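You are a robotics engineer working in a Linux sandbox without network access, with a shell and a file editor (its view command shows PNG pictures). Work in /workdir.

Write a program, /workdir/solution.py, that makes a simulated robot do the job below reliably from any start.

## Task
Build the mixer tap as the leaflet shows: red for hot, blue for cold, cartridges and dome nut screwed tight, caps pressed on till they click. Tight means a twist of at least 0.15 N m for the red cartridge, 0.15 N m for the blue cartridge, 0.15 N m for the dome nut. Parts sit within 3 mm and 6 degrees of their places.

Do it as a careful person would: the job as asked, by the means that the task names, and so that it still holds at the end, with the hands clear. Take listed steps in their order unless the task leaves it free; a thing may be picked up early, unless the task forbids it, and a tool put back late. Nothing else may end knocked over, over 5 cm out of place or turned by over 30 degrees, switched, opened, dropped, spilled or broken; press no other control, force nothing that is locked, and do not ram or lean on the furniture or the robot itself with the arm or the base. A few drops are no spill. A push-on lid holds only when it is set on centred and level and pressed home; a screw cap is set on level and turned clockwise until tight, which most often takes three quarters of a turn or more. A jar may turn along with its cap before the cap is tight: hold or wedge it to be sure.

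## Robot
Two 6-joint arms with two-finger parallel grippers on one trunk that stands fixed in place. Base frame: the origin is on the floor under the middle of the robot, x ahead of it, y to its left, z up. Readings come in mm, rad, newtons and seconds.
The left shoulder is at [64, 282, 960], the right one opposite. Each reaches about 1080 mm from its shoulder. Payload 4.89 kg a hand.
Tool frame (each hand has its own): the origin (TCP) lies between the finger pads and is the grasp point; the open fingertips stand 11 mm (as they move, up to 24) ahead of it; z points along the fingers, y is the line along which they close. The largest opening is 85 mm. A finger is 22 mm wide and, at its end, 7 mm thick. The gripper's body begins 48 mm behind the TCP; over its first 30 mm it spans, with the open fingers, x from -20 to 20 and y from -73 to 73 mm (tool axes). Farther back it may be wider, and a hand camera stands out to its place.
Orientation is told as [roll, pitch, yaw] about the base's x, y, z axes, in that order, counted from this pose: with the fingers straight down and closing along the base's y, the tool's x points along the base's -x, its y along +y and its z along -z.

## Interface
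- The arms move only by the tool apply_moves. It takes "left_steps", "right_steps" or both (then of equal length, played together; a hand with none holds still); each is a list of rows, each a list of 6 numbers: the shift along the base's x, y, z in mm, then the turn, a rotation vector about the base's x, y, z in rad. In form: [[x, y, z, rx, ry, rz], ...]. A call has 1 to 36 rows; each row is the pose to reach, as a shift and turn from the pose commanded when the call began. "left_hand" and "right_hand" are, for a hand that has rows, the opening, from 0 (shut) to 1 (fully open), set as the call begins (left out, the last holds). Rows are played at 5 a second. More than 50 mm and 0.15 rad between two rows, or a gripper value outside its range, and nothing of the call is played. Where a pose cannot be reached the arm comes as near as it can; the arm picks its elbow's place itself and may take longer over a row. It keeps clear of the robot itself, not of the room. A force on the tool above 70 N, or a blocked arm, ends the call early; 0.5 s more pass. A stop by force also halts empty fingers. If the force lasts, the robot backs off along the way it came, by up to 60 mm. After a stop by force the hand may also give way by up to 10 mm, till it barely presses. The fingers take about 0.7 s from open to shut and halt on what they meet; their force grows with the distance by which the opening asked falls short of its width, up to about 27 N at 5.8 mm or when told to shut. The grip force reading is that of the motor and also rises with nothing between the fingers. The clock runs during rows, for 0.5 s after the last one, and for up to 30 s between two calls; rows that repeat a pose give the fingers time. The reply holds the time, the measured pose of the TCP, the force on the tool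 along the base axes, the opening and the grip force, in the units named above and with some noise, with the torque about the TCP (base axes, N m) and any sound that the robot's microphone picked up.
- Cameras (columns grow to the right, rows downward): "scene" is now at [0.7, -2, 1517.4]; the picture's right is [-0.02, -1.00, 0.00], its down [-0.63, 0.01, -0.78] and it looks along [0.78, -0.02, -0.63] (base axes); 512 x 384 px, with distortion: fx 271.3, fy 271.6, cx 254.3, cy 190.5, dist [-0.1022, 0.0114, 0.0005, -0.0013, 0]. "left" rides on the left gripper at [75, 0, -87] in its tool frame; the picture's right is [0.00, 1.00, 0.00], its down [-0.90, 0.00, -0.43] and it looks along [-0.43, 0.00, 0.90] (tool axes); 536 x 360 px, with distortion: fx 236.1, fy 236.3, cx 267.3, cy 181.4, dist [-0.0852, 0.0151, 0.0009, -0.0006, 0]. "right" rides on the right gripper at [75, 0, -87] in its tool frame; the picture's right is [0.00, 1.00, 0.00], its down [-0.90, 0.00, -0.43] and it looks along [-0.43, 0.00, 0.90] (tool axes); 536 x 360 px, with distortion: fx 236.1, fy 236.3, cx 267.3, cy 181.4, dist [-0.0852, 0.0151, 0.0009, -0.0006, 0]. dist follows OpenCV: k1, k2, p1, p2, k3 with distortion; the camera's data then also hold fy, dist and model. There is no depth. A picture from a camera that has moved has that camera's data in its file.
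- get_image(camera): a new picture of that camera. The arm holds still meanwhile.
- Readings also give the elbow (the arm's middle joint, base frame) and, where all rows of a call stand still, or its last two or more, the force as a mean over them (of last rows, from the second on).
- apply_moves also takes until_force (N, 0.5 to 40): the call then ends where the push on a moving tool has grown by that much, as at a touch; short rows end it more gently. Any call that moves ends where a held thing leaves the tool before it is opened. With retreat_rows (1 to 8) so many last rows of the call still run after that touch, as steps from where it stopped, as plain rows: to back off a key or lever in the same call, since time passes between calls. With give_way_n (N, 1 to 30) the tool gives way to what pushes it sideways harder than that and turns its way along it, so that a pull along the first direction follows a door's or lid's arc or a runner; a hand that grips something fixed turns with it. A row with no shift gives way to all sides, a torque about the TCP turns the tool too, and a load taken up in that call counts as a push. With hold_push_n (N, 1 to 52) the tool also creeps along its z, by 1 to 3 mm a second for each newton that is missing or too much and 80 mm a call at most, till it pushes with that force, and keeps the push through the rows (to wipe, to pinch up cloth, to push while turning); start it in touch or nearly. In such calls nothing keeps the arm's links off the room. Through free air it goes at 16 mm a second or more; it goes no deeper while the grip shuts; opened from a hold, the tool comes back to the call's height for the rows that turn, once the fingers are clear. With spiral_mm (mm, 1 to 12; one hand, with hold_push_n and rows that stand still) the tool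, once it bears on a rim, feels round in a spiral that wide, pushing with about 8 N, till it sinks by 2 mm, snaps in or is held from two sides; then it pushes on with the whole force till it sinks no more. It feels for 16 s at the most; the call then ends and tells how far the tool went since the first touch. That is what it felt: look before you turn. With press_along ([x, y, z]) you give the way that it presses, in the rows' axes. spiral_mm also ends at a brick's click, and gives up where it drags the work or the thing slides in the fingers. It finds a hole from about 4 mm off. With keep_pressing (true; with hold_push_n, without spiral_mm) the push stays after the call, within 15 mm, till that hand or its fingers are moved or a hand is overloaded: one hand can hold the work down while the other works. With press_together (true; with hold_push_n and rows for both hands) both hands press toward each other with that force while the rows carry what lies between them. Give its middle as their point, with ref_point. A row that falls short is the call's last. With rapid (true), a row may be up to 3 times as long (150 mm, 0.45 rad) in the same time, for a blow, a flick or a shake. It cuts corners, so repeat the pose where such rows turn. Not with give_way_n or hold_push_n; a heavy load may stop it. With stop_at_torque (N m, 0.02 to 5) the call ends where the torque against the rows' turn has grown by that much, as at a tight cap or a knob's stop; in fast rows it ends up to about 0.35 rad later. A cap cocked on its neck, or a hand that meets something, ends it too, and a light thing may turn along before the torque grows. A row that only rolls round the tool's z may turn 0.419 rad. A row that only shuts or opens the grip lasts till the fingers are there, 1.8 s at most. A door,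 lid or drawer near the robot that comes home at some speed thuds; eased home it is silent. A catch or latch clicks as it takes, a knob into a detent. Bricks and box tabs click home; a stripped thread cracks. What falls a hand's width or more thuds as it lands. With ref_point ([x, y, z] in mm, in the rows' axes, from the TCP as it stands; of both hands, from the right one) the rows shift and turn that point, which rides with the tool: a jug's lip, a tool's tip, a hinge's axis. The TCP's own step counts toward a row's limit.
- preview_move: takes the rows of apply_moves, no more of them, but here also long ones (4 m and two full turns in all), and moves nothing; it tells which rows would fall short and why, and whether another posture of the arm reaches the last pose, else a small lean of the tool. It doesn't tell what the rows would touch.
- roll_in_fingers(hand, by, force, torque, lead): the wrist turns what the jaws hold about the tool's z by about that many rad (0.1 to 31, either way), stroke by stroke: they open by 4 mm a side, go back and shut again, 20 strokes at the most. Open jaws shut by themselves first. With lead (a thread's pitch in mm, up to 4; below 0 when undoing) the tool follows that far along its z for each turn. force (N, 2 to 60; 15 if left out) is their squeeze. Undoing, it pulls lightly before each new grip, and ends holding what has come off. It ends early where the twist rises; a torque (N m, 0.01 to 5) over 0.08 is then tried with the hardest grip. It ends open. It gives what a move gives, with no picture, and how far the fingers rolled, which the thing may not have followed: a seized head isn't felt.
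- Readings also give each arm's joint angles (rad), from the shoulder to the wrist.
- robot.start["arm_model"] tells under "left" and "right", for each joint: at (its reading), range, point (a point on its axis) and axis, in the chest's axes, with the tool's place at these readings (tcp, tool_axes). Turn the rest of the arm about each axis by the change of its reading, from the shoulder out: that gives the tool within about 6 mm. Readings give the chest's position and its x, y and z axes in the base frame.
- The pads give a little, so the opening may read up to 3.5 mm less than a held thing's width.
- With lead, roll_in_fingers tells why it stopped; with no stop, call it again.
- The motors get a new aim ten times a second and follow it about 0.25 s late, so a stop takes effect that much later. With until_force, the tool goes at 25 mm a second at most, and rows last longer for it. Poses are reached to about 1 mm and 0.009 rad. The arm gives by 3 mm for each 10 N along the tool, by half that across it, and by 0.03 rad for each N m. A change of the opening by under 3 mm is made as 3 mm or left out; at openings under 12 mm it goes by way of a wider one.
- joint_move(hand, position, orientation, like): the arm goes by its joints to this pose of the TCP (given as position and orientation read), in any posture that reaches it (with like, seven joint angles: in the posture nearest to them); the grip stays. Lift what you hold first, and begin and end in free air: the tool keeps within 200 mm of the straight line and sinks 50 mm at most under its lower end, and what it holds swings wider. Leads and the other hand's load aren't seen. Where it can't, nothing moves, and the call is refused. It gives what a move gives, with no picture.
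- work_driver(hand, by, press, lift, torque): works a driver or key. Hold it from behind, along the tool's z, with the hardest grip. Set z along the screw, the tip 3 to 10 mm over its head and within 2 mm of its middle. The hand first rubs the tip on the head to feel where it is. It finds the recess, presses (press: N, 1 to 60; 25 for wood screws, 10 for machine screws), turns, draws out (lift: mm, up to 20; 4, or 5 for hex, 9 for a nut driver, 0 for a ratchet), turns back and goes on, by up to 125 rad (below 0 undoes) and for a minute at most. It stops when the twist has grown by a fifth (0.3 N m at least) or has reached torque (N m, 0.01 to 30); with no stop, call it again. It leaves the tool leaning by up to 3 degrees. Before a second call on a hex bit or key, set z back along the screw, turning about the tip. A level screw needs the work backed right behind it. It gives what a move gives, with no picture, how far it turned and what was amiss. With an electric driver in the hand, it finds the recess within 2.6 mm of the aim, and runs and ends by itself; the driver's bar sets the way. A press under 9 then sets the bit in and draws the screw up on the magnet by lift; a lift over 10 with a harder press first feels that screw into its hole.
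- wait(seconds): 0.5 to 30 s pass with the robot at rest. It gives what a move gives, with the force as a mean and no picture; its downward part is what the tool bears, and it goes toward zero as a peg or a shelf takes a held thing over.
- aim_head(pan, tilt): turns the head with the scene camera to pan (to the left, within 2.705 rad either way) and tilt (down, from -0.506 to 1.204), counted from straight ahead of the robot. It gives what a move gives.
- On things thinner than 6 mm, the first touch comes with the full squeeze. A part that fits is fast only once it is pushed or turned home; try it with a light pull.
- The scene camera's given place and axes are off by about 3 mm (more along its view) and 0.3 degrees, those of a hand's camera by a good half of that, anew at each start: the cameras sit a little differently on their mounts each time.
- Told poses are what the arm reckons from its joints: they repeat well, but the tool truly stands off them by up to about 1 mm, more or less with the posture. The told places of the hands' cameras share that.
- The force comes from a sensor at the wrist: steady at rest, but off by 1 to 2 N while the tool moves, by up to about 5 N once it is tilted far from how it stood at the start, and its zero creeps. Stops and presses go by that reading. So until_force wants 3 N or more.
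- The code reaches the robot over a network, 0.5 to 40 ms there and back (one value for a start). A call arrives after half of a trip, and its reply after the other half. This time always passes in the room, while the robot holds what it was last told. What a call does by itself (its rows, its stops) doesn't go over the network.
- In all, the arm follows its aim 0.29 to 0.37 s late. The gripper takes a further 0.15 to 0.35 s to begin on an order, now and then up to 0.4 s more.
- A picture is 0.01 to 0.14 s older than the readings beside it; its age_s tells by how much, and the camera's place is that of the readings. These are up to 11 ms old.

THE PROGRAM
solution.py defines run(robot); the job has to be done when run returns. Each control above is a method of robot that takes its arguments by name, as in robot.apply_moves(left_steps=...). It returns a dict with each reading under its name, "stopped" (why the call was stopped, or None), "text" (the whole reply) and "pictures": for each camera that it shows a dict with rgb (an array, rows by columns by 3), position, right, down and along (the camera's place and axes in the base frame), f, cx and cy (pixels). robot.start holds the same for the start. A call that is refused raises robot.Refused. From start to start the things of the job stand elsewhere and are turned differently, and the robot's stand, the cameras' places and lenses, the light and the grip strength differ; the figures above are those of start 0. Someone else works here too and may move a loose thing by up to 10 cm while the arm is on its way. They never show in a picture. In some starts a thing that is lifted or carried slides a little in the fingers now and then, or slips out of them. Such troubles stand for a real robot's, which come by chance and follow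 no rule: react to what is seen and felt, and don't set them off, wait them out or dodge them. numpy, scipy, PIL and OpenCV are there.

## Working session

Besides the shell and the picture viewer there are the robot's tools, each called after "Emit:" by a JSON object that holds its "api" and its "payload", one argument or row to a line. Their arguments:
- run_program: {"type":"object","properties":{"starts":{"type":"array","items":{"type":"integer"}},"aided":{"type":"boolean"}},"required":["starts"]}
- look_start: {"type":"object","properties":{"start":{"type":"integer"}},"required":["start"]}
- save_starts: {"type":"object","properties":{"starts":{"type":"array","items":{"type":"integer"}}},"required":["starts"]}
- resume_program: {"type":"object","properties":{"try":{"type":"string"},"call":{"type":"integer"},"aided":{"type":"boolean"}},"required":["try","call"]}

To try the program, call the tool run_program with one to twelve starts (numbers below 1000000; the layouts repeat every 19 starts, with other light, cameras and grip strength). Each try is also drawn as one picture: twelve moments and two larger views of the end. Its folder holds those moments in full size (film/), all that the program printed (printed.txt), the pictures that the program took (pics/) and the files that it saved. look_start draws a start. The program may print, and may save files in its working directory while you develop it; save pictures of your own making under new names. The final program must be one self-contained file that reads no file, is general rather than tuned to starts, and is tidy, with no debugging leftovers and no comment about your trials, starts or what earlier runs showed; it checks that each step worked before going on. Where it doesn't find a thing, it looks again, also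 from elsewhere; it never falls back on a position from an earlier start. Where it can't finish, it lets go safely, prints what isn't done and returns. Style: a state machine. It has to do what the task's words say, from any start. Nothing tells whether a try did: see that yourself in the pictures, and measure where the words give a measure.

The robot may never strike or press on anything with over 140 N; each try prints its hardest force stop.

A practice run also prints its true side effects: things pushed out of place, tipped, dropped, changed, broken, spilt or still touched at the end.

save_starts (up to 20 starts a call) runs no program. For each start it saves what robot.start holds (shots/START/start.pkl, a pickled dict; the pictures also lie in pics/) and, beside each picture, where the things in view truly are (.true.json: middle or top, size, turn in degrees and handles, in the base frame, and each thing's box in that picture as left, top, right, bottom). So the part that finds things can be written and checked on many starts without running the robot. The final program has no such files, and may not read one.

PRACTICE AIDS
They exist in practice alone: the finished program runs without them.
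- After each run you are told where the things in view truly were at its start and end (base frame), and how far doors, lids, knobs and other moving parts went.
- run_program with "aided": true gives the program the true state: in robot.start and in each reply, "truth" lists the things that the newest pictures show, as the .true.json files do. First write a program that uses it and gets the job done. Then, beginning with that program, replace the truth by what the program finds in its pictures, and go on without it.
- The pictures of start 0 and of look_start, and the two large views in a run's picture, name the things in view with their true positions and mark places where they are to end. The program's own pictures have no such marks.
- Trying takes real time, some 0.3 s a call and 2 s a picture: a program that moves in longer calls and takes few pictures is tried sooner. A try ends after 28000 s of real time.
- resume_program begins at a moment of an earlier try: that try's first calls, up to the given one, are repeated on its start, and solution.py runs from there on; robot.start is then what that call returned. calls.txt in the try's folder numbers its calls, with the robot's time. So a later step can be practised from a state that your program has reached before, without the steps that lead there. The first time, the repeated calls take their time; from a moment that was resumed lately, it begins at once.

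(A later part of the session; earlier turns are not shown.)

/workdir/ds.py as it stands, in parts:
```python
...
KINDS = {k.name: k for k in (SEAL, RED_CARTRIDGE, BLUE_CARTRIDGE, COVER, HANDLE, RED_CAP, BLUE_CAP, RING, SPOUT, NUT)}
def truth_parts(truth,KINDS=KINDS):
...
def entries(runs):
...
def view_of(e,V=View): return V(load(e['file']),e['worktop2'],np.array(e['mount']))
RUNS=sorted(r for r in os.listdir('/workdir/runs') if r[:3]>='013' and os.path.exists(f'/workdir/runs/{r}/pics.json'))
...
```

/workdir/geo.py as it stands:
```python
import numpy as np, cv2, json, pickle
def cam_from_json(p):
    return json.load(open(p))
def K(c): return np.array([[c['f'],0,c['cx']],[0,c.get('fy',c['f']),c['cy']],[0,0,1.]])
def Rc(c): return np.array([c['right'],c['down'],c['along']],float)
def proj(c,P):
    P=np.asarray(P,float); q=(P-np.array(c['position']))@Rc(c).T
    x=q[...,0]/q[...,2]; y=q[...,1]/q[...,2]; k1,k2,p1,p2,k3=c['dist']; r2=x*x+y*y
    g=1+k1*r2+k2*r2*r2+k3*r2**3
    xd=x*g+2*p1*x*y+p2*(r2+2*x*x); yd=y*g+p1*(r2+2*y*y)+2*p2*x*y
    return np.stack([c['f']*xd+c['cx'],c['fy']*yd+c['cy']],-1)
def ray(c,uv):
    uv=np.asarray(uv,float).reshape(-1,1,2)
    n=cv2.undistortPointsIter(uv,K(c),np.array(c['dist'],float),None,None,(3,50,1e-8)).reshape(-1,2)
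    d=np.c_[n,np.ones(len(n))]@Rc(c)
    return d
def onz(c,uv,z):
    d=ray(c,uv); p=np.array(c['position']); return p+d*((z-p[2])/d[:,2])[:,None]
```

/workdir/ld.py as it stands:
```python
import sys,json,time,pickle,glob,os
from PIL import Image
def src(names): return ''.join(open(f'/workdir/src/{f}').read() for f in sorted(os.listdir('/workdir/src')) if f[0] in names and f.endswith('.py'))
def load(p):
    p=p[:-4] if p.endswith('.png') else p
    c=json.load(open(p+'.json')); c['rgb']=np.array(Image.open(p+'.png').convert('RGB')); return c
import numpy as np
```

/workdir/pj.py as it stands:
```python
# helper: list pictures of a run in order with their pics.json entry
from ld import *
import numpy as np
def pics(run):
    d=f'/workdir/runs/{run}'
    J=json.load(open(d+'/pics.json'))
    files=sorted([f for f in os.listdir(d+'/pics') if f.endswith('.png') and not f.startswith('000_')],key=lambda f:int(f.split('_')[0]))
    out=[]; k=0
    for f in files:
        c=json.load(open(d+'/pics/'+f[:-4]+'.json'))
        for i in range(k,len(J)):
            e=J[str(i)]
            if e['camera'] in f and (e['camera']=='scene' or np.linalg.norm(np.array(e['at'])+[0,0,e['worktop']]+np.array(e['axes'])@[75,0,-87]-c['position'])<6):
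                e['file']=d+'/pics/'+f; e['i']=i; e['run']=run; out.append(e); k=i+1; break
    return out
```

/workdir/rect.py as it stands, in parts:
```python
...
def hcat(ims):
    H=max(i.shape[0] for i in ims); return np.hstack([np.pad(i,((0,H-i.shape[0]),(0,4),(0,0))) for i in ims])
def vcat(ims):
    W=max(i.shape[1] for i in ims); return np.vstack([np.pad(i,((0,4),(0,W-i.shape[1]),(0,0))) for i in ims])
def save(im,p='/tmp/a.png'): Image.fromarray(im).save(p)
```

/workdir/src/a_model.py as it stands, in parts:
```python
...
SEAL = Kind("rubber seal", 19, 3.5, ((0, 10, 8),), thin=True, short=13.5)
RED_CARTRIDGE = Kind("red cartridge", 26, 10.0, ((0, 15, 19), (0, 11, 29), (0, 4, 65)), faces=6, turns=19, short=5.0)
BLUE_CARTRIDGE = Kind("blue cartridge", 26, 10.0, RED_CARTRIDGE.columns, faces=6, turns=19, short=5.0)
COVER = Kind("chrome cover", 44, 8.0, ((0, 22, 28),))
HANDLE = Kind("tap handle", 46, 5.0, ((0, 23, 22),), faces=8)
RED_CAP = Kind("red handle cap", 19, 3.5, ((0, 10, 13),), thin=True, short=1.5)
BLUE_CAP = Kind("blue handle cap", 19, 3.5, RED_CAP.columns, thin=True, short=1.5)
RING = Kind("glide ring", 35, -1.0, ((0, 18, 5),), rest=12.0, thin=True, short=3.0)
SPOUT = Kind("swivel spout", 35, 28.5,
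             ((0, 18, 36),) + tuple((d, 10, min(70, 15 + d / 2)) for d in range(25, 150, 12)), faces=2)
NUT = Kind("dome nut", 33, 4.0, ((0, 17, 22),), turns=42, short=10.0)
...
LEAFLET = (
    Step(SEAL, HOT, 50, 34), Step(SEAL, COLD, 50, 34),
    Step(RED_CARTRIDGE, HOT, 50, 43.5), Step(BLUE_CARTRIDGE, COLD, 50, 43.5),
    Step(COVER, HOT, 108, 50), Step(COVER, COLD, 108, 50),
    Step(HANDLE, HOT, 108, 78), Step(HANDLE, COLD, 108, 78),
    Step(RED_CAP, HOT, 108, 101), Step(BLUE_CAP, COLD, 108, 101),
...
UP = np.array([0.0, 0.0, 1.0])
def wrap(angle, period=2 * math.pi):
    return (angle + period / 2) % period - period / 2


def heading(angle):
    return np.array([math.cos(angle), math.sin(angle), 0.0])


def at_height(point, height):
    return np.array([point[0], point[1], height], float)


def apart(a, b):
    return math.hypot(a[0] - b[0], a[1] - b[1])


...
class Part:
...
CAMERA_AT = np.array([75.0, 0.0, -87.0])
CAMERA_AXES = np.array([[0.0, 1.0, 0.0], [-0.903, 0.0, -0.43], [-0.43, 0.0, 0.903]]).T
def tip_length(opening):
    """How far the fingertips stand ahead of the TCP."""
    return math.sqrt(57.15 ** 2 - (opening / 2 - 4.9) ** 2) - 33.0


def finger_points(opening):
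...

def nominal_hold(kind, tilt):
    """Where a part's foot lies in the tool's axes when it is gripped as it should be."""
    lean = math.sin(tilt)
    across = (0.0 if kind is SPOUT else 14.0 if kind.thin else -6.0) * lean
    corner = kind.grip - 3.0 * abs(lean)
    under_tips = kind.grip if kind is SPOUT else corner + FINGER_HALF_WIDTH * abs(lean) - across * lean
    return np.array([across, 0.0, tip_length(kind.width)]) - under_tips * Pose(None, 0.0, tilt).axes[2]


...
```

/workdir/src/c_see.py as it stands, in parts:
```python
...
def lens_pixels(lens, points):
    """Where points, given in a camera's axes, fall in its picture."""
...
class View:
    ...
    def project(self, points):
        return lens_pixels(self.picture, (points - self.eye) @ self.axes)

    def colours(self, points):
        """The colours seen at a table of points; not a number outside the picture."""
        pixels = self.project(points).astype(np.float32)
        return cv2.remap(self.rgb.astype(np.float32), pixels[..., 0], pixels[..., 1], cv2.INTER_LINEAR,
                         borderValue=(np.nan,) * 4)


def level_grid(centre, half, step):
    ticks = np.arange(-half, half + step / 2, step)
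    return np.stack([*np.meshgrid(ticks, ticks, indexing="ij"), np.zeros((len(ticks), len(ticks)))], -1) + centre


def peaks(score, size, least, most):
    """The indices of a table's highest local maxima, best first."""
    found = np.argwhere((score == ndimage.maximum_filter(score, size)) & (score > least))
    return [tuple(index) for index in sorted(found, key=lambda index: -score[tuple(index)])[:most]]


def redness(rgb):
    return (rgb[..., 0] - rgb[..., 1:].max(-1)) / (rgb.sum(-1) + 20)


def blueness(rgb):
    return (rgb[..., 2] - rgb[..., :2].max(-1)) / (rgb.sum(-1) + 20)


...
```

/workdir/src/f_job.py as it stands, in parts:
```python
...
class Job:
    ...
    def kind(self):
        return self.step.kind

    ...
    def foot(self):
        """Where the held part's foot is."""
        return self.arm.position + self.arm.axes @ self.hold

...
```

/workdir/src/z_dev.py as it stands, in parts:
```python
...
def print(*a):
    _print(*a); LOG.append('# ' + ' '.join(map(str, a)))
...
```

View /tmp/a.png

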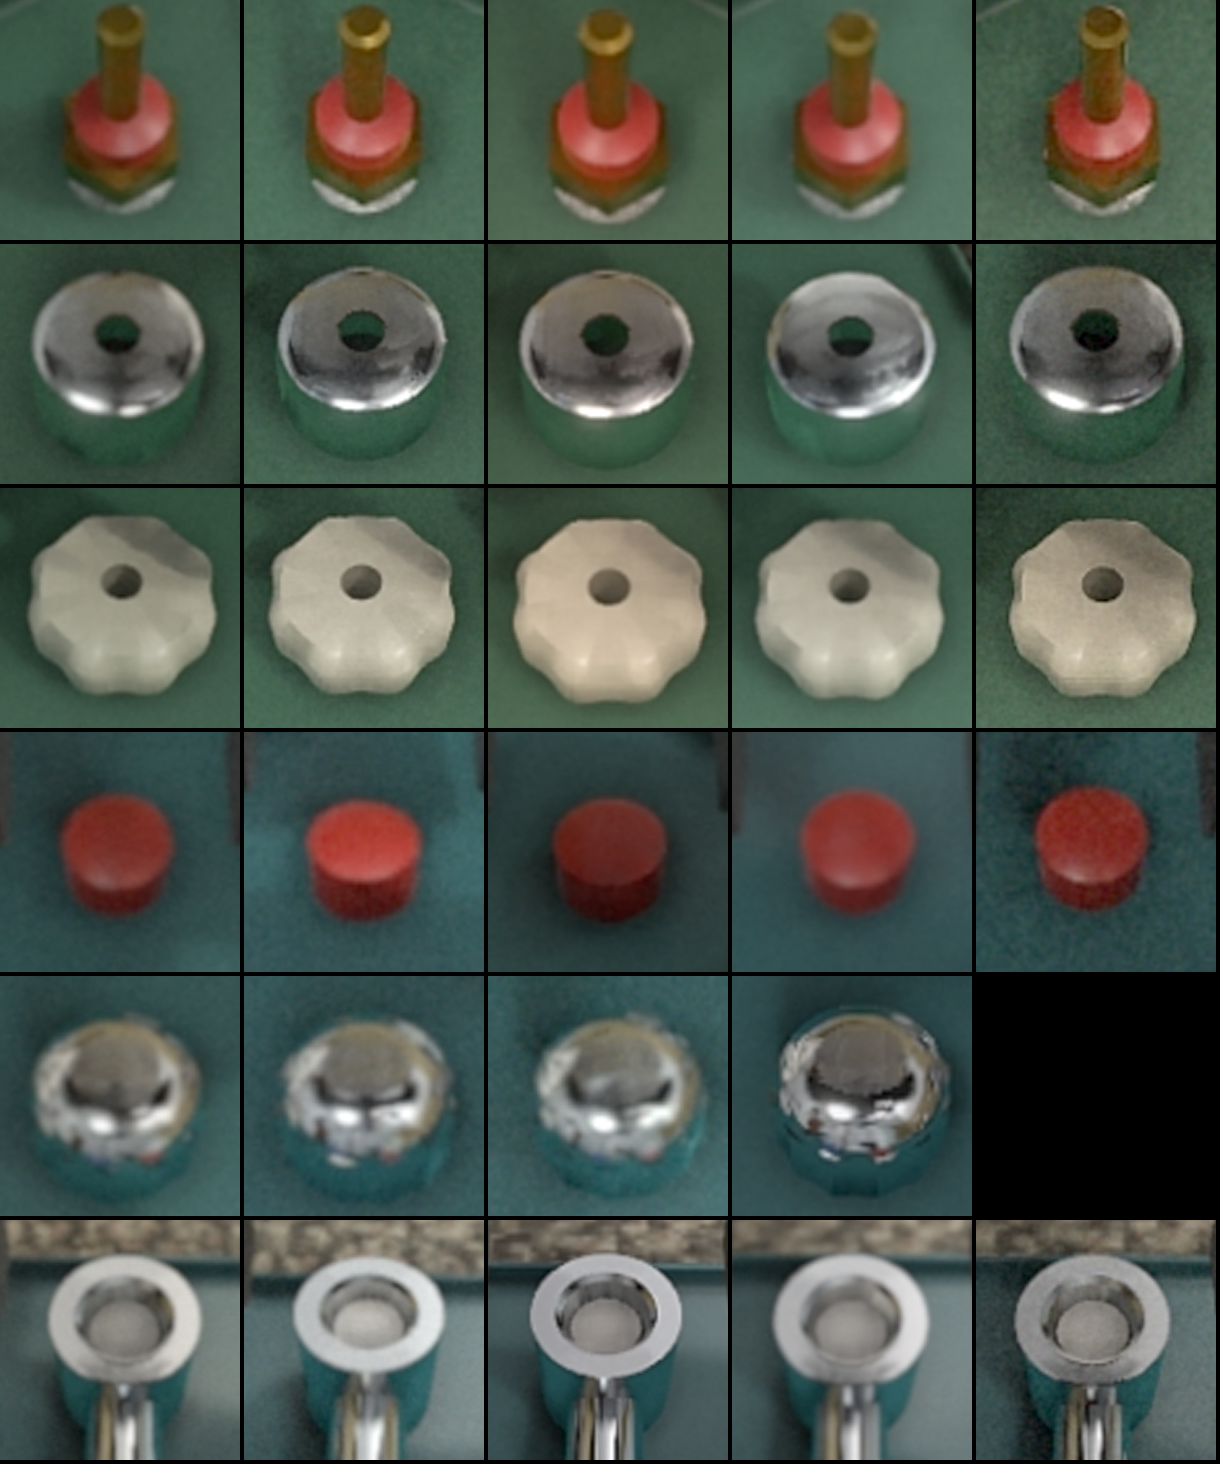

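```bash
cd /workdir && cat > rims.py <<'E'
from ds import *
from rect import hcat,vcat,save
E=entries(RUNS)
def tensor(v):
    tone=cv2.GaussianBlur(np.log(v.rgb.astype(np.float32)+15),(0,0),0.7)
    gx,gy=cv2.Sobel(tone,-1,1,0)/8,cv2.Sobel(tone,-1,0,1)/8
    return np.dstack([(gx*gx).mean(-1),(gx*gy).mean(-1),(gy*gy).mean(-1)])
rows=[]
for ks in ((SEAL,),(RED_CARTRIDGE,BLUE_CARTRIDGE),(COVER,),(HANDLE,),(RED_CAP,BLUE_CAP),(RING,),(SPOUT,),(NUT,)):
    k=ks[0]
    R=np.arange(2,26,0.25); H=np.arange(-4,(40 if k.height<60 or k is SPOUT else 70),0.25)
    acc=np.zeros((3,len(H),len(R))); n=0
    for e in E:
        if e['state']!='pick' or e['hold'] is not None: continue
        v=None
        for p in truth_parts(e['truth']):
            if p.kind in ks and p.foot[2]<20:
                v=v or view_of(e)
                d=(p.foot-v.eye)@v.axes
                if d[2]>210 or d[1]/d[2]>0.1 or abs(d[0]/d[2])>0.8 or d[1]/d[2]<-0.55 or n>40: continue
                J=tensor(v)
                away=math.atan2(*(p.foot-v.eye)[1::-1])
                a=away+np.arange(48)*2*math.pi/48
                P=p.foot+np.stack(np.broadcast_arrays(R[None,:,None]*np.cos(a),R[None,:,None]*np.sin(a),H[:,None,None]),-1)
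                u=v.project(P).astype(np.float32); t=np.roll(u,1,2)-np.roll(u,-1,2); t/=np.linalg.norm(t,axis=-1,keepdims=True)
                j=cv2.remap(J,u[...,0].reshape(len(H),-1),u[...,1].reshape(len(H),-1),cv2.INTER_LINEAR).reshape(len(H),len(R),48,3)
                al=np.sqrt(np.abs(j[...,0]*t[...,0]**2+2*j[...,1]*t[...,0]*t[...,1]+j[...,2]*t[...,1]**2))
                ac=np.sqrt(np.abs(j[...,0]+j[...,2]-al**2))
                s=(ac-al)/(ac+al+0.1)
                c=np.cos(a-away)
                acc+=[s[...,c>0.1].mean(-1),s[...,c<-0.1].mean(-1),s.mean(-1)]; n+=1
    acc/=n
    print(k.name,n)
    for name,A in zip(('far','near','all'),acc):
        print('  ',name,[(float(R[j]),float(H[i]),round(float(A[i,j]),2)) for i,j in peaks(A,9,0.15,5)])
E
python rims.py
```

```text
rubber seal 35
   far [(4.25, 8.5, 0.33), (9.25, 7.25, 0.29)]
   near [(9.5, 1.75, 0.38), (4.75, 9.0, 0.25)]
   all [(10.5, 4.75, 0.31), (4.25, 8.5, 0.28)]
red cartridge 15
   far [(4.25, 64.25, 0.37), (11.5, 25.5, 0.2)]
   near [(10.5, 22.5, 0.45), (10.75, 27.5, 0.45), (4.0, 31.5, 0.4), (3.5, 63.75, 0.36), (14.0, 10.75, 0.33)]
   all [(4.0, 64.5, 0.35), (10.75, 27.5, 0.33), (14.75, 15.0, 0.22), (4.25, 32.5, 0.21), (15.75, 6.75, 0.17)]
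chrome cover 20
   far [(5.5, 28.0, 0.54), (19.75, 26.5, 0.54)]
   near [(5.0, 28.0, 0.55), (19.75, 26.5, 0.45), (14.25, 21.5, 0.22), (21.5, -1.75, 0.21), (13.0, 18.75, 0.21)]
   all [(5.25, 28.25, 0.54), (19.75, 26.5, 0.49), (12.5, 18.5, 0.16), (12.0, 37.5, 0.16)]
tap handle 15
   far [(20.75, 20.75, 0.47), (4.5, 22.75, 0.44)]
   near [(4.75, 22.0, 0.51), (23.0, 10.75, 0.41), (17.75, -4.0, 0.29)]
   all [(4.75, 22.25, 0.47), (23.5, 16.5, 0.38)]
red handle cap 41
   far [(9.75, 11.0, 0.36)]
   near [(9.75, 10.5, 0.39), (9.0, -0.75, 0.35)]
   all [(9.75, 10.75, 0.38), (11.25, 3.25, 0.19)]
glide ring 24
   far [(18.0, 4.5, 0.6), (9.5, 3.25, 0.51)]
   near [(17.5, -1.0, 0.5), (18.0, 4.0, 0.49), (9.75, 3.25, 0.47)]
   all [(18.0, 4.5, 0.54), (9.5, 2.75, 0.49), (14.0, 9.5, 0.34), (16.25, -3.75, 0.34)]
swivel spout 9
   far [(17.75, 35.75, 0.54), (11.5, 37.25, 0.31), (7.75, 30.25, 0.3), (12.25, 31.75, 0.19)]
   near [(17.75, 36.5, 0.4), (11.75, 35.5, 0.28), (9.75, 25.25, 0.18), (6.25, 19.75, 0.16)]
   all [(17.5, 36.0, 0.47), (12.0, 36.5, 0.29), (8.0, 30.0, 0.24), (15.5, 32.0, 0.23)]
dome nut 19
   far [(12.75, 17.75, 0.37)]
   near [(14.25, 14.5, 0.26), (13.0, 11.0, 0.25), (15.25, -2.0, 0.22)]
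   all [(14.5, 15.0, 0.3)]
```

```bash
cd /workdir && python -c "
from ds import *
from rect import hcat,vcat,save
E=entries(RUNS)
rows=[]
for k,h,half in ((HANDLE,17,30),(RED_CARTRIDGE,18,30),(BLUE_CARTRIDGE,18,30),(NUT,13,30)):
    row=[];used=set()
    for e in E:
        if e['state'] in('pick','survey') and e['hold'] is None and e['run'] not in used and len(row)<5:
            for p in truth_parts(e['truth']):
                if p.kind is k and p.foot[2]<20:
                    eye=np.array(e['at'])+np.array(e['axes'])@CAMERA_AT
                    if apart(eye,p.foot)<0.35*eye[2] and eye[2]<250 and e['run'] not in used:
                        v=view_of(e); used.add(e['run'])
                        g=level_grid(p.foot+h*UP,half,0.25)[::-1,::-1]
                        im=(255*(np.nan_to_num(v.colours(g))/255)**0.7).astype(np.uint8).copy()
                        cv2.putText(im,str(round(math.degrees(p.yaw))),(3,15),0,0.5,(255,255,0))
                        row.append(im)
    rows.append(hcat(row))
save(vcat(rows))
"
```

```text
(no output)
```

View /tmp/a.png

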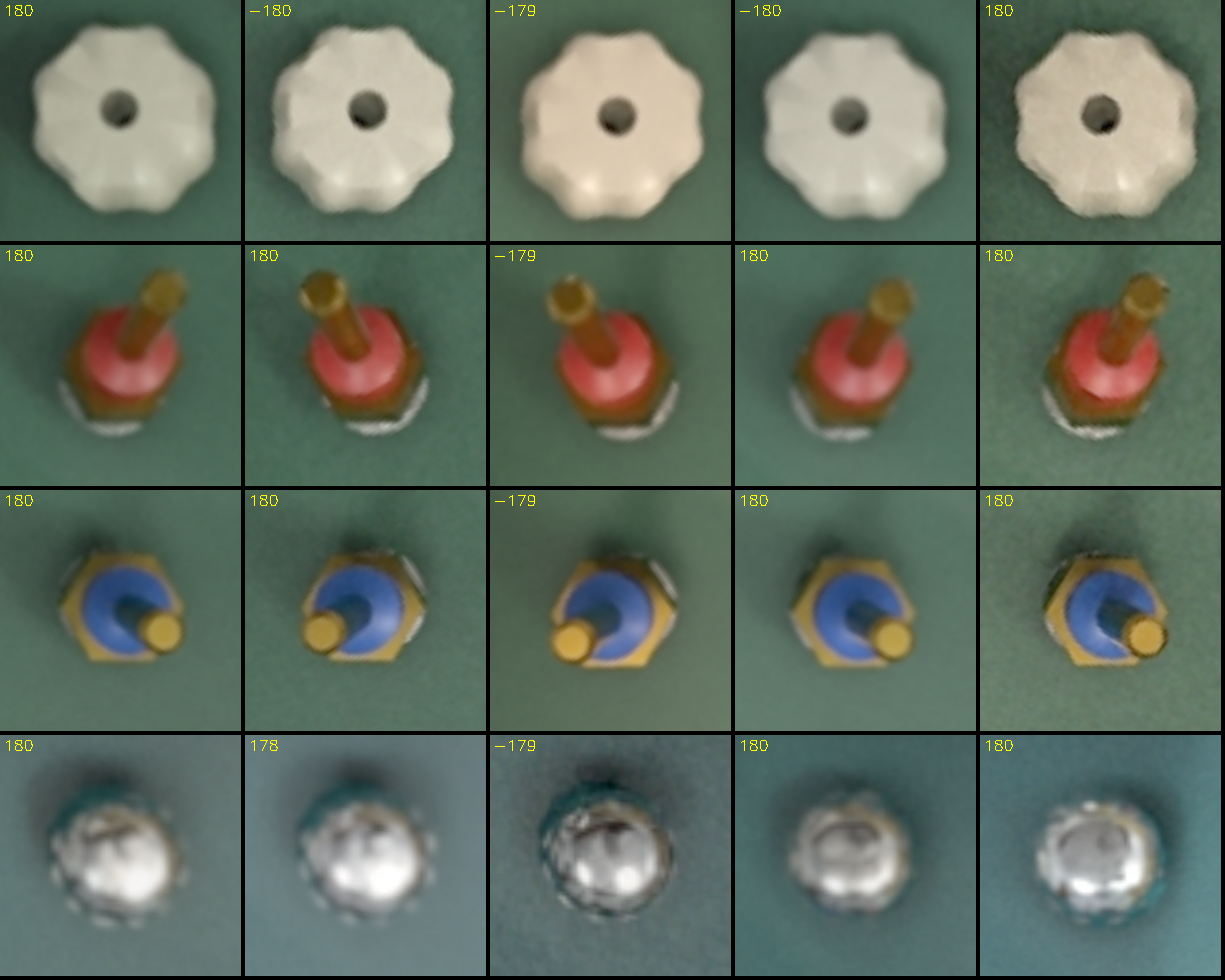

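```bash
cd /workdir && cat > cstat.py <<'E'
from ds import *
E=entries(RUNS)
SP={SEAL:(7,8),RED_CARTRIDGE:(8,28),BLUE_CARTRIDGE:(8,28),COVER:(12,27),HANDLE:(12,21),RED_CAP:(5,12),BLUE_CAP:(5,12),RING:(14,5),SPOUT:(14.5,36),NUT:(8,19)}
S={k:[] for k in SP}; T=[]
a=np.arange(8)*math.pi/4; C=np.stack([np.cos(a),np.sin(a),0*a],-1)
for e in E[::2]:
    v=view_of(e)
    for p in truth_parts(e['truth']):
        d=(p.foot-v.eye)@v.axes
        if p.foot[2]>20 or d[1]/d[2]>0.03 or abs(d[0]/d[2])>0.95 or d[1]/d[2]<-0.65 or d[2]>400 or apart(p.foot,v.eye)>0.8*v.eye[2]: continue
        r,h=SP[p.kind]
        c=v.colours((p.foot+r*C+h*UP)[None])[0]; g=v.colours((p.foot+(p.kind.width/2+9)*C)[None])[0]
        if np.isnan(c).any() or np.isnan(g).any(): continue
        sp=np.std(np.log(c.sum(-1)+30)); c=np.median(c,0); g=np.median(g,0); s=c.sum()+20
        S[p.kind].append([c.mean(),math.log(s/(g.sum()+20)),redness(c),blueness(c),(c[0]-c[2])/s,(c[1]-c[0])/s,sp]); T.append([g.mean(),(g[1]-g[0])/(g.sum()+20)])
np.set_printoptions(precision=2,suppress=True,linewidth=200)
print('mean lift red blue warm green spread')
for k,v in S.items():
    v=np.array(v); print(k.name,len(v),' | '.join(str(x) for x in np.percentile(v,[1,50,99],axis=0).T))
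print(np.percentile(T,[1,5,50,99],axis=0).T)
E
python cstat.py
```

```text
mean lift red blue warm green spread
rubber seal 72 [20.84 33.28 48.34] | [-0.66 -0.48 -0.39] | [-0.03 -0.01  0.03] | [-0.04 -0.01  0.01] | [-0.03 -0.    0.04] | [-0.03  0.01  0.03] | [0.02 0.05 0.22]
red cartridge 13 [45.42 68.41 78.41] | [0.12 0.22 0.34] | [0.28 0.37 0.45] | [-0.5  -0.41 -0.34] | [0.34 0.41 0.5 ] | [-0.45 -0.37 -0.28] | [0.26 0.35 0.39]
blue cartridge 21 [49.51 63.06 80.24] | [-0.05  0.17  0.39] | [-0.36 -0.32 -0.19] | [0.12 0.22 0.25] | [-0.36 -0.32 -0.19] | [0.03 0.1  0.13] | [0.14 0.3  0.46]
chrome cover 57 [ 60.58 101.76 196.17] | [0.23 0.75 1.16] | [-0.03 -0.    0.03] | [-0.06 -0.01  0.01] | [-0.03  0.01  0.06] | [-0.03  0.    0.03] | [0.1  0.21 0.37]
tap handle 69 [104.59 150.71 192.64] | [0.82 1.07 1.23] | [0.   0.02 0.05] | [-0.11 -0.07 -0.05] | [0.05 0.07 0.11] | [-0.05 -0.02 -0.  ] | [0.01 0.02 0.21]
red handle cap 20 [ 61.53  84.9  107.04] | [0.22 0.27 0.33] | [0.35 0.42 0.48] | [-0.51 -0.45 -0.37] | [0.37 0.45 0.51] | [-0.48 -0.42 -0.35] | [0.09 0.14 0.18]
blue handle cap 31 [ 51.7   85.06 113.69] | [0.22 0.34 0.48] | [-0.4  -0.35 -0.28] | [0.2  0.24 0.27] | [-0.4  -0.35 -0.28] | [0.07 0.11 0.13] | [0.07 0.12 0.18]
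glide ring 75 [132.49 193.5  237.07] | [0.91 1.03 1.19] | [-0.    0.01  0.03] | [-0.06 -0.03 -0.01] | [0.01 0.03 0.06] | [-0.03 -0.01  0.  ] | [0.   0.01 0.09]
swivel spout 22 [ 43.04  66.21 179.98] | [-0.27  0.06  0.67] | [-0.05 -0.    0.04] | [-0.08 -0.02  0.01] | [-0.03  0.    0.08] | [-0.04 -0.    0.05] | [0.04 0.24 0.37]
dome nut 25 [ 65.26 116.78 178.66] | [0.35 0.56 0.86] | [-0.02 -0.    0.03] | [-0.08 -0.01  0.01] | [-0.02  0.01  0.08] | [-0.03 -0.    0.01] | [0.24 0.42 0.64]
[[34.39 39.38 55.78 89.52]
 [-0.    0.08  0.13  0.17]]
```

```bash
cd /workdir && cat > src/e_parts.py <<'E'

# ---------------------------------------------------------------- finding parts


ROUND, FAR, NEAR = (0.0, math.pi), (0.0, 1.4), (math.pi, 1.4)
TUBE_RADIUS = 8.5
ZOOM = 3

# An edge that a part shows: a level circle or polygon, or only its arc on the far or the near side.
Rim = namedtuple("Rim", "radius height arc sides", defaults=(ROUND, 0))
# How a part looks: its edges, and a circle on it that has a certain paint.
Looks = namedtuple("Looks", "rims painted paint least")


def lift(rgb, ground):
    return np.log((rgb.sum(-1) + 20) / (ground.sum(-1) + 20))


def is_red(rgb, ground):
    return redness(rgb) > 0.16


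def is_blue(rgb, ground):
    return blueness(rgb) > 0.08


def is_grey(rgb, ground):
    return (np.ptp(rgb, axis=-1) < 0.11 * (rgb.sum(-1) + 20)) & (rgb[..., 1] - rgb[..., 0] < 0.055 * (rgb.sum(-1) + 20))


def is_black(rgb, ground):
    return is_grey(rgb, ground) & (lift(rgb, ground) < -0.2)


def is_white(rgb, ground):
    return is_grey(rgb, ground) & (lift(rgb, ground) > 0.5)


def is_cream(rgb, ground):
    return (blueness(rgb) < -0.025) & (blueness(rgb) > -0.16) & (redness(rgb) < 0.08) & (lift(rgb, ground) > 0.45)


CARTRIDGE_RIMS = (Rim(4.0, 64.5), Rim(10.6, 27.0, NEAR), Rim(13.2, 19.0, FAR, 6), Rim(13.0, 10.5, NEAR, 6))
CAP_RIMS = (Rim(9.7, 10.8), Rim(9.3, 0.0, NEAR))
LOOKS = {
    SEAL: Looks((Rim(4.3, 8.3), Rim(9.3, 7.3, FAR), Rim(9.5, 1.7, NEAR)), Rim(7, 8), is_black, 0.2),
    RED_CARTRIDGE: Looks(CARTRIDGE_RIMS, Rim(8, 28), is_red, 0.2),
    BLUE_CARTRIDGE: Looks(CARTRIDGE_RIMS, Rim(8, 28), is_blue, 0.2),
    COVER: Looks((Rim(5.2, 28.0), Rim(19.8, 26.5)), Rim(12, 27), is_grey, 0.2),
    HANDLE: Looks((Rim(4.7, 22.2), Rim(20.3, 20.7, FAR, 8), Rim(22.4, 10.7, NEAR, 8)), Rim(12, 21), is_cream, 0.2),
    RED_CAP: Looks(CAP_RIMS, Rim(5, 12), is_red, 0.2),
    BLUE_CAP: Looks(CAP_RIMS, Rim(5, 12), is_blue, 0.2),
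    RING: Looks((Rim(17.9, 4.7, FAR), Rim(17.6, -0.3, NEAR), Rim(10.6, 5.0)), Rim(14, 5), is_white, 0.2),
    SPOUT: Looks((Rim(17.6, 36.0), Rim(11.8, 36.0)), Rim(14.5, 36), is_grey, 0.2),
    NUT: Looks((Rim(12.8, 17.7, FAR), Rim(14.3, 14.8)), Rim(8, 19), is_grey, 0.2),
}


def rim_points(rim, feet, yaws, eye, count):
    """Points along a rim for each of some feet and yaws."""
    middle, half = rim.arc
    away = np.arctan2(feet[:, 1] - eye[1], feet[:, 0] - eye[0])[:, None]
    angles = away + middle + np.linspace(-half, half, int(count * half / math.pi))
    radii = rim.radius / (np.cos(wrap(angles - np.reshape(yaws, (-1, 1)), 2 * math.pi / rim.sides)) if rim.sides else 1)
    return feet[:, None] + np.stack([radii * np.cos(angles), radii * np.sin(angles), 0 * angles + rim.height], -1)


def tube_lines(foot, yaws, eye):
    """The two outlines of the spout's arm for each of some yaws."""
    offsets = np.linspace(35, 110, 16)
    ways = np.array([heading(yaw) for yaw in yaws])[:, None]
    axis = foot + offsets[:, None] * ways + (0.52 * offsets[:, None] + 1) * UP
    across = np.cross(axis - eye, ways + 0.52 * UP)
    across *= TUBE_RADIUS / np.linalg.norm(across, axis=-1, keepdims=True)
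    return [axis + across, axis - across]


class Finder:
    """Matches the parts' edges and paints against a hand camera's picture, leaving out the hand itself."""

    def __init__(self, view, opening):
        self.view = view
        tone = np.log(cv2.resize(view.rgb, None, fx=ZOOM, fy=ZOOM, interpolation=cv2.INTER_CUBIC) + np.float32(15))
        tone = cv2.GaussianBlur(tone, (0, 0), 0.75 * ZOOM)
        dx, dy = (cv2.Sobel(tone, -1, *order, scale=ZOOM / 8) for order in ((1, 0), (0, 1)))
        free = np.ones(tone.shape[:2], np.float32)
        for piece in hand_pieces(opening):
            corners = lens_pixels(view.picture, (piece - CAMERA_AT) @ CAMERA_AXES)
            cv2.fillConvexPoly(free, cv2.convexHull(np.int32(corners * ZOOM + 1)), 0)
        free[[0, -1]], free[:, [0, -1]] = 0, 0
        self.slopes = np.dstack([(dx * dx).mean(-1), (dx * dy).mean(-1), (dy * dy).mean(-1), free]) * free[..., None]

    def at(self, pixels):
        column, row = np.moveaxis((pixels * ZOOM + ZOOM / 2).astype(int), -1, 0)
        return self.slopes[row.clip(0, self.slopes.shape[0] - 1), column.clip(0, self.slopes.shape[1] - 1)]

    def edge_score(self, lines):
        """How well the picture's edges run along lines: near 0 for chance, and 1 at best."""
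        total = seen = count = 0
        for line in lines:
            pixels = self.view.project(line)
            xx, xy, yy, free = np.moveaxis(self.at(pixels), -1, 0)
            tx, ty = np.moveaxis(np.gradient(pixels, axis=-2), -1, 0)
            along = np.abs(xx * tx * tx + 2 * xy * tx * ty + yy * ty * ty) / (tx * tx + ty * ty + 1e-9)
            along, across = np.sqrt(along), np.sqrt(np.abs(xx + yy - along))
            total += ((across - along) / (across + along + 0.1)).sum(-1)
            seen += free.sum(-1)
            count += free.shape[-1]
        return total / np.maximum(seen, 0.7 * count)

    def score(self, kind, feet, yaws=None, count=48):
        """The edge score of a part at each of some feet; without yaws its polygons count as circles."""
        rims = [rim._replace(radius=rim.radius * 1.04, sides=0) if rim.sides and yaws is None else rim
                for rim in LOOKS[kind].rims]
        return self.edge_score([rim_points(rim, feet, yaws, self.view.eye, count) for rim in rims])

    def colour(self, rim, feet):
        """The typical colour along a rim."""
        pixels = self.view.project(rim_points(rim, feet, 0.0, self.view.eye, 8))
        column, row = np.moveaxis((pixels + 0.5).astype(int), -1, 0)
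        height, width, _ = self.view.rgb.shape
        return np.median(self.view.rgb[row.clip(0, height - 1), column.clip(0, width - 1)], axis=1)

    def painted(self, kind, feet):
        looks = LOOKS[kind]
        return looks.paint(self.colour(looks.painted, feet), self.colour(Rim(kind.width / 2 + 9, 0), feet))

    def best_yaw(self, kind, foot):
        if kind is SPOUT:
            yaws = np.radians(np.arange(0, 360, 0.5))
            scores = self.edge_score(tube_lines(foot, yaws, self.view.eye))
        else:
            yaws = np.radians(np.arange(0, 360 / kind.faces))
            scores = self.score(kind, np.tile(foot, (len(yaws), 1)), yaws, 96)
        return yaws[np.argmax(scores)]

    def refine(self, kind, foot, reach):
        """The best match for a part within reach of foot, and its score."""
        yaw = None
        for half, step in ((reach, 1.0), (1.2, 0.2)):
            feet = level_grid(foot, half, step).reshape(-1, 3)
            scores = self.score(kind, feet, yaw)
            foot = feet[np.argmax(scores)]
            yaw = self.best_yaw(kind, foot) if kind.faces else 0.0
        return Part(kind, foot, yaw), scores.max()

    def candidates(self, kind, centre, half):
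        """Scores and parts for the likeliest places of a kind of part around centre."""
        grid = level_grid(at_height(centre, kind.rest), half, 2.0)
        feet, scores = grid.reshape(-1, 3), np.zeros(grid.shape[:2])
        tried = np.flatnonzero(self.at(self.view.project(feet + LOOKS[kind].painted.height * UP))[:, 3])
        tried = tried[self.painted(kind, feet[tried])]
        scores.flat[tried] = self.score(kind, feet[tried], count=24)
        found = [self.refine(kind, grid[index], 2.0) for index in peaks(scores, 7, 0.5 * LOOKS[kind].least, 6)]
        return [(score, part) for part, score in found if score > LOOKS[kind].least]
E
cat >> src/a_model.py <<'E'
E
python - <<'E'
def sub(f,a,b):
    s=open(f).read(); assert a in s,(f,a); open(f,'w').write(s.replace(a,b))
sub('/workdir/src/a_model.py','''def nominal_hold(kind, tilt):''','''def hand_pieces(opening):
    """Convex pieces that cover the hand in its own camera's picture."""
    fingers = finger_points(opening + 1) - (0, 0, 0)
    back = tip_length(opening) - fingers[:, 2]
    pieces = [fingers[(fingers[:, 1] * side > 0) & (back >= first - 1) & (back <= last + 1)]
              for side in (-1, 1) for first, last in ((0, 30), (30, 75))]
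    return pieces + [np.array([(x, y, z) for x in (-20, 20) for y in (-45, 45) for z in (-44, -70)])]


def nominal_hold(kind, tilt):''')
E
cat > t_mask.py <<'E'
from ds import *
exec(src('e'))
from rect import hcat,vcat,save
E=entries(['013_start0']); ims=[]
for i in (11,12,14,40):
    e=[e for e in E if e['i']==i][0]; v=view_of(e); f=Finder(v,e['w'])
    im=(255*(v.rgb/255.)**0.6).astype(np.uint8).copy(); m=(f.slopes[1::3,1::3,3]>0).astype(np.uint8)
    im[cv2.morphologyEx(m,cv2.MORPH_GRADIENT,np.ones((2,2)))>0]=(255,0,255); ims.append(im[::-1,::-1])
save(vcat([hcat(ims[:2]),hcat(ims[2:])]))
E
python t_mask.py
```

```text
(no output)
```

View /tmp/a.png

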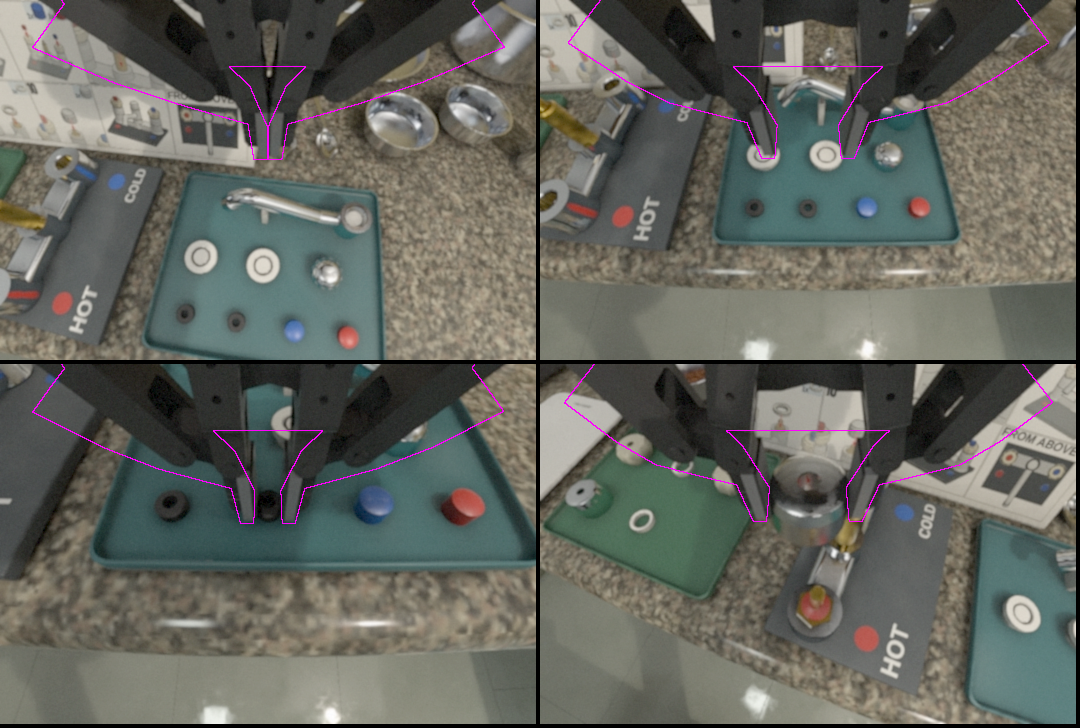

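```bash
cd /workdir && python - <<'E'
s=open('/workdir/src/a_model.py').read()
i=s.index('def hand_pieces'); j=s.index('def nominal_hold')
s=s[:i]+'''def hand_pieces(opening):
    """Convex pieces that cover the hand in its own camera's picture."""
    inner, tip = opening / 2 - 1, tip_length(opening) + 1
    finger = ((inner, tip), (inner + 9, tip), (inner + 15, tip - 32), (inner, tip - 32))
    link = ((inner, tip - 30), (inner + 25, tip - 32), (56, -58), (max(inner - 10, 0), -58))
    palm = ((0, -52), (40, -52), (40, -70), (0, -70))
    return [np.array([(x, side * y, z) for y, z in outline for x in (-12, 12)])
            for outline in (finger, link, palm) for side in (-1, 1)]


'''+s[j:]
open('/workdir/src/a_model.py','w').write(s)
E
python t_mask.py
```

```text
(no output)
```

View /tmp/a.png

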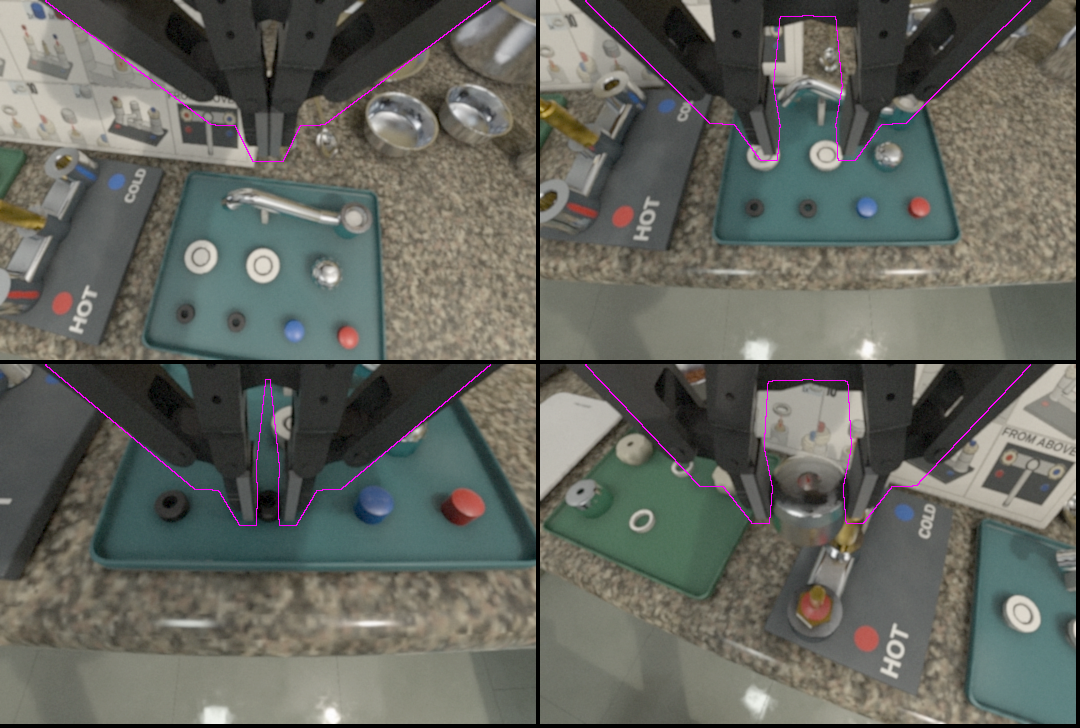

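```bash
cd /workdir && cat > t_fine.py <<'E'
from ds import *
exec(src('e'))
E=entries([r for r in RUNS if not sys.argv[1:] or r[:3] in sys.argv[1:]]); R={}
rng=np.random.default_rng(0)
for e in E:
    if e['state']!='pick' or e['hold'] is not None or not e['truth']: continue
    k=LEAFLET[e['done']].kind
    c=[p for p in truth_parts(e['truth']) if p.kind is k and p.foot[2]<20]
    if not c: continue
    p=min(c,key=lambda p:apart(p.foot,e['at']))
    v=view_of(e); f=Finder(v,e['w'])
    q,s=f.refine(k,p.foot+np.r_[rng.uniform(-4,4,2),0],8)
    d=(p.foot-v.eye)*(1,1,0); d/=np.linalg.norm(d); err=q.foot-p.foot
    per=2*math.pi/(k.faces if k.faces>2 else 1)
    R.setdefault((k.name.split()[-1],e['at'][2]>150),[]).append([err@d,np.cross(d,err)[2],s,math.degrees(wrap(q.yaw-p.yaw,per)) if k.faces else 0])
np.set_printoptions(precision=2,suppress=True,linewidth=200)
for k,v in sorted(R.items()):
    v=np.array(v); print(f'{k[0]:10s} {"aloft" if k[1] else "hover"} n{len(v):3d} along {v[:,0].mean():5.2f}±{v[:,0].std():.2f} across {v[:,1].mean():5.2f}±{v[:,1].std():.2f} max {np.abs(v[:,:2]).max():.1f} score {v[:,2].min():.2f}/{v[:,2].mean():.2f} yaw {v[:,3].mean():.1f}±{v[:,3].std():.1f} max {np.abs(v[:,3]).max():.1f}')
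E
time python t_fine.py
```

```text
cap        hover n 10 along -0.15±0.83 across  0.16±0.58 max 1.4 score 0.44/0.49 yaw 0.0±0.0 max 0.0
cap        aloft n 10 along -0.30±0.68 across -0.07±0.61 max 1.1 score 0.46/0.52 yaw 0.0±0.0 max 0.0
cartridge  hover n 10 along -0.53±0.75 across -0.42±0.56 max 1.7 score 0.35/0.41 yaw -1.0±1.5 max 4.0
cartridge  aloft n 10 along -0.41±0.80 across -0.15±0.47 max 1.6 score 0.35/0.40 yaw 0.4±1.7 max 3.0
cover      hover n 10 along -0.16±0.71 across -0.05±0.68 max 1.3 score 0.61/0.65 yaw 0.0±0.0 max 0.0
cover      aloft n 10 along -0.23±0.77 across -0.14±0.68 max 1.3 score 0.61/0.67 yaw 0.0±0.0 max 0.0
handle     hover n 10 along  0.02±0.63 across -0.08±0.76 max 1.5 score 0.54/0.62 yaw -1.2±1.8 max 6.0
handle     aloft n 10 along -0.02±0.61 across -0.31±0.70 max 1.5 score 0.66/0.69 yaw -0.3±1.0 max 2.0
nut        hover n  4 along  0.50±1.51 across -0.23±1.32 max 2.8 score 0.39/0.42 yaw 0.0±0.0 max 0.0
nut        aloft n  4 along -0.07±1.06 across  0.06±1.20 max 1.8 score 0.39/0.42 yaw 0.0±0.0 max 0.0
ring       hover n 13 along -0.92±0.68 across -0.36±1.08 max 2.1 score 0.59/0.63 yaw 0.0±0.0 max 0.0
ring       aloft n 13 along -0.70±0.59 across -0.60±1.05 max 2.2 score 0.59/0.65 yaw 0.0±0.0 max 0.0
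seal       hover n 12 along  0.18±0.69 across  0.10±0.63 max 1.2 score 0.41/0.48 yaw 0.0±0.0 max 0.0
seal       aloft n 13 along  0.22±0.74 across  0.00±0.78 max 1.4 score 0.47/0.51 yaw 0.0±0.0 max 0.0
spout      hover n  9 along -0.05±0.64 across -0.42±1.12 max 2.3 score 0.33/0.50 yaw 0.1±0.3 max 0.5
spout      aloft n  9 along -0.14±0.86 across -0.46±1.00 max 2.7 score 0.36/0.50 yaw -0.4±0.6 max 1.5
real	0m25.535s
user	0m24.401s
sys	0m1.111s
```

```bash
cd /workdir && cat > t_coarse.py <<'E'
from ds import *
exec(src('e'))
from multiprocessing import Pool
cv2.setNumThreads(1)
E=[e for e in entries(RUNS) if e['at'][2]>150 and e['hold'] is None and e['truth']]
E=[e for e in E if e['state']=='survey' and e['at'][2]>190]+[e for e in E if e['state']=='pick'][::3]
def one(e):
    v=view_of(e); f=Finder(v,e['w']); T=truth_parts(e['truth']); out=[]
    t0=time.time()
    for k in LOOKS:
        C=f.candidates(k,v.eye,200)
        for s,p in C:
            near=[t for t in T if apart(t.foot,p.foot)<4 and t.kind is k and t.foot[2]<20]
            other=[t['name'] for t in e['truth'] if apart(t['centre'],p.foot)<(25 if t['name'] in KINDS else 0.5*max(t['size'][:2]))]
            out.append((k.name,bool(near),s,e['run'],e['i'],p.foot.round(),other[:2]))
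        for t in T:
            if t.kind is k and t.foot[2]<20 and np.abs(t.foot-v.eye)[:2].max()<190 and all(apart(t.foot,p.foot)>=4 for s,p in C):
                r=rim_points(Rim(k.width/2+3,min(k.height,36)/2),t.foot[None],0,v.eye,16)
                if f.at(v.project(r))[...,3].min()>0: out.append((k.name,'miss',f.refine(k,t.foot,2)[1],e['run'],e['i'],t.foot.round(),bool(f.painted(k,t.foot[None])[0])))
    return out
t0=time.time()
with Pool(2) as P: O=sum(P.map(one,E),[])
print(len(E),time.time()-t0)
pickle.dump(O,open('/tmp/O.pkl','wb'))
for k in LOOKS:
    t=sorted(o[2] for o in O if o[0]==k.name and o[1] is True); F=sorted([o for o in O if o[0]==k.name and o[1] is False],key=lambda o:-o[2]); M=[o for o in O if o[0]==k.name and o[1]=='miss']
    print(k.name,'true',len(t),np.round(np.percentile(t,[0,10,50]),2),'false',len(F),'miss',len(M))
    for o in F[:3]+M[:3]: print('    ',o[1],round(o[2],2),*o[3:])
E
python t_coarse.py
```

```text
multiprocessing.pool.RemoteTraceback: 
"""
Traceback (most recent call last):
  File "/workdir/t_coarse.py", line 14, in one
    other=[t['name'] for t in e['truth'] if apart(t['centre'],p.foot)<(25 if t['name'] in KINDS else 0.5*max(t['size'][:2]))]
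                                                                                                             ~^^^^^^^^
KeyError: 'size'
"""

The above exception was the direct cause of the following exception:

Traceback (most recent call last):
  File "/workdir/t_coarse.py", line 22, in <module>
    with Pool(2) as P: O=sum(P.map(one,E),[])
                             ~~~~~^^^^^^^
KeyError: 'size'
```

```bash
cd /workdir && sed -i "s/0.5\*max(t\['size'\]\[:2\])/0.5*max(t.get('size',[20,20])[:2])/" t_coarse.py && python t_coarse.py
```

```text
47 28.405824661254883
rubber seal true 40 [0.47 0.49 0.52] false 119 miss 0
     False 0.42 014_start3 10 [687. 417.   4.] ['chrome cover', 'green tray']
     False 0.42 013_start14 43 [752. 216.   4.] ['chrome cover', 'green tray']
     False 0.41 013_start3 10 [707. 148.   4.] ['mixer body']
red cartridge true 12 [0.36 0.36 0.4 ] false 5 miss 0
     False 0.25 014_start14 10 [825. 292.   4.] ['red cartridge', 'green tray']
     False 0.23 013_start14 24 [826. 284.   4.] ['red cartridge', 'green tray']
     False 0.22 013_start3 10 [769. 334.   4.] ['red cartridge', 'green tray']
blue cartridge true 15 [0.35 0.37 0.42] false 9 miss 0
     False 0.24 013_start1 10 [ 678. -307.    4.] ['blue handle cap', 'teal tray']
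     False 0.24 013_start0 11 [ 728. -346.    4.] ['blue handle cap', 'teal tray']
     False 0.23 014_start0 10 [ 727. -346.    4.] ['blue handle cap', 'teal tray']
chrome cover true 32 [0.62 0.63 0.69] false 218 miss 0
     False 0.55 013_start5 10 [782. 112.   4.] ['tap handle', 'green tray']
     False 0.55 014_start14 10 [834. 212.   4.] ['tap handle', 'green tray']
     False 0.55 014_start3 10 [780. 255.   4.] ['tap handle', 'green tray']
tap handle true 39 [0.61 0.64 0.69] false 55 miss 0
     False 0.58 014_start3 10 [687. 412.   4.] ['chrome cover', 'green tray']
     False 0.57 013_start3 10 [691. 249.   4.] ['chrome cover', 'green tray']
     False 0.57 013_start3 24 [687. 414.   4.] ['chrome cover', 'green tray']
red handle cap true 21 [0.47 0.48 0.53] false 40 miss 0
     False 0.37 013_start3 42 [734. 151.   4.] ['mixer body']
     False 0.36 013_start4 10 [734. -36.   4.] ['mixer body']
     False 0.35 013_start14 10 [841. 289.   4.] ['red cartridge', 'green tray']
blue handle cap true 25 [0.38 0.42 0.49] false 31 miss 0
     False 0.42 014_start2 10 [637. 202.   4.] ['blue cartridge', 'green tray']
     False 0.4 013_start5 10 [695. 189.   4.] ['blue cartridge', 'green tray']
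     False 0.39 013_start14 10 [747. 292.   4.] ['blue cartridge', 'green tray']
glide ring true 44 [0.54 0.58 0.63] false 96 miss 0
     False 0.45 013_start0 49 [746. 192.  12.] ['green tray']
     False 0.45 013_start4 51 [695. 143.  12.] ['green tray']
     False 0.44 013_start3 42 [687. 327.  12.] ['green tray']
swivel spout true 19 [0.2  0.3  0.39] false 182 miss 0
     False 0.53 013_start14 11 [ 780. -151.    4.] ['glide ring', 'teal tray']
     False 0.53 014_start14 11 [ 781. -151.    4.] ['glide ring', 'teal tray']
     False 0.51 013_start4 69 [ 716. -389.    4.] ['glide ring', 'teal tray']
dome nut true 26 [0.31 0.35 0.4 ] false 244 miss 0
     False 0.75 013_start0 49 [832. 192.   4.] ['green tray']
     False 0.74 013_start4 51 [695. 144.   4.] ['green tray']
     False 0.74 013_start0 49 [746. 193.   4.] ['green tray']
```

```bash
cd /workdir && python - <<'E'
from ld import *
import numpy as np
for s in range(19):
    T={}
    for f in glob.glob(f'/workdir/shots/{s}/pics/*.true.json'):
        t=json.load(open(f))
        for x in (t if isinstance(t,list) else t['things']): T[x['name']]=x
    L=T['mixer tap leaflet']; B=T['mixer body']; 
    print(s,'leaf',L['centre'],L['size'],L['yaw'],L.get('tilt'),'body',B['centre'][:2],B['yaw'],'trays',[T[n]['centre'][:2] for n in('green tray','teal tray') if n in T])
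print([(n,x['centre'],x.get('size')) for n,x in T.items() if x['centre'][2]>900 and x['centre'][0]<1150])
print(T['green tray'],T['teal tray'])
E
```

```text
Traceback (most recent call last):
  File "<stdin>", line 8, in <module>
KeyError: 'mixer tap leaflet'
```

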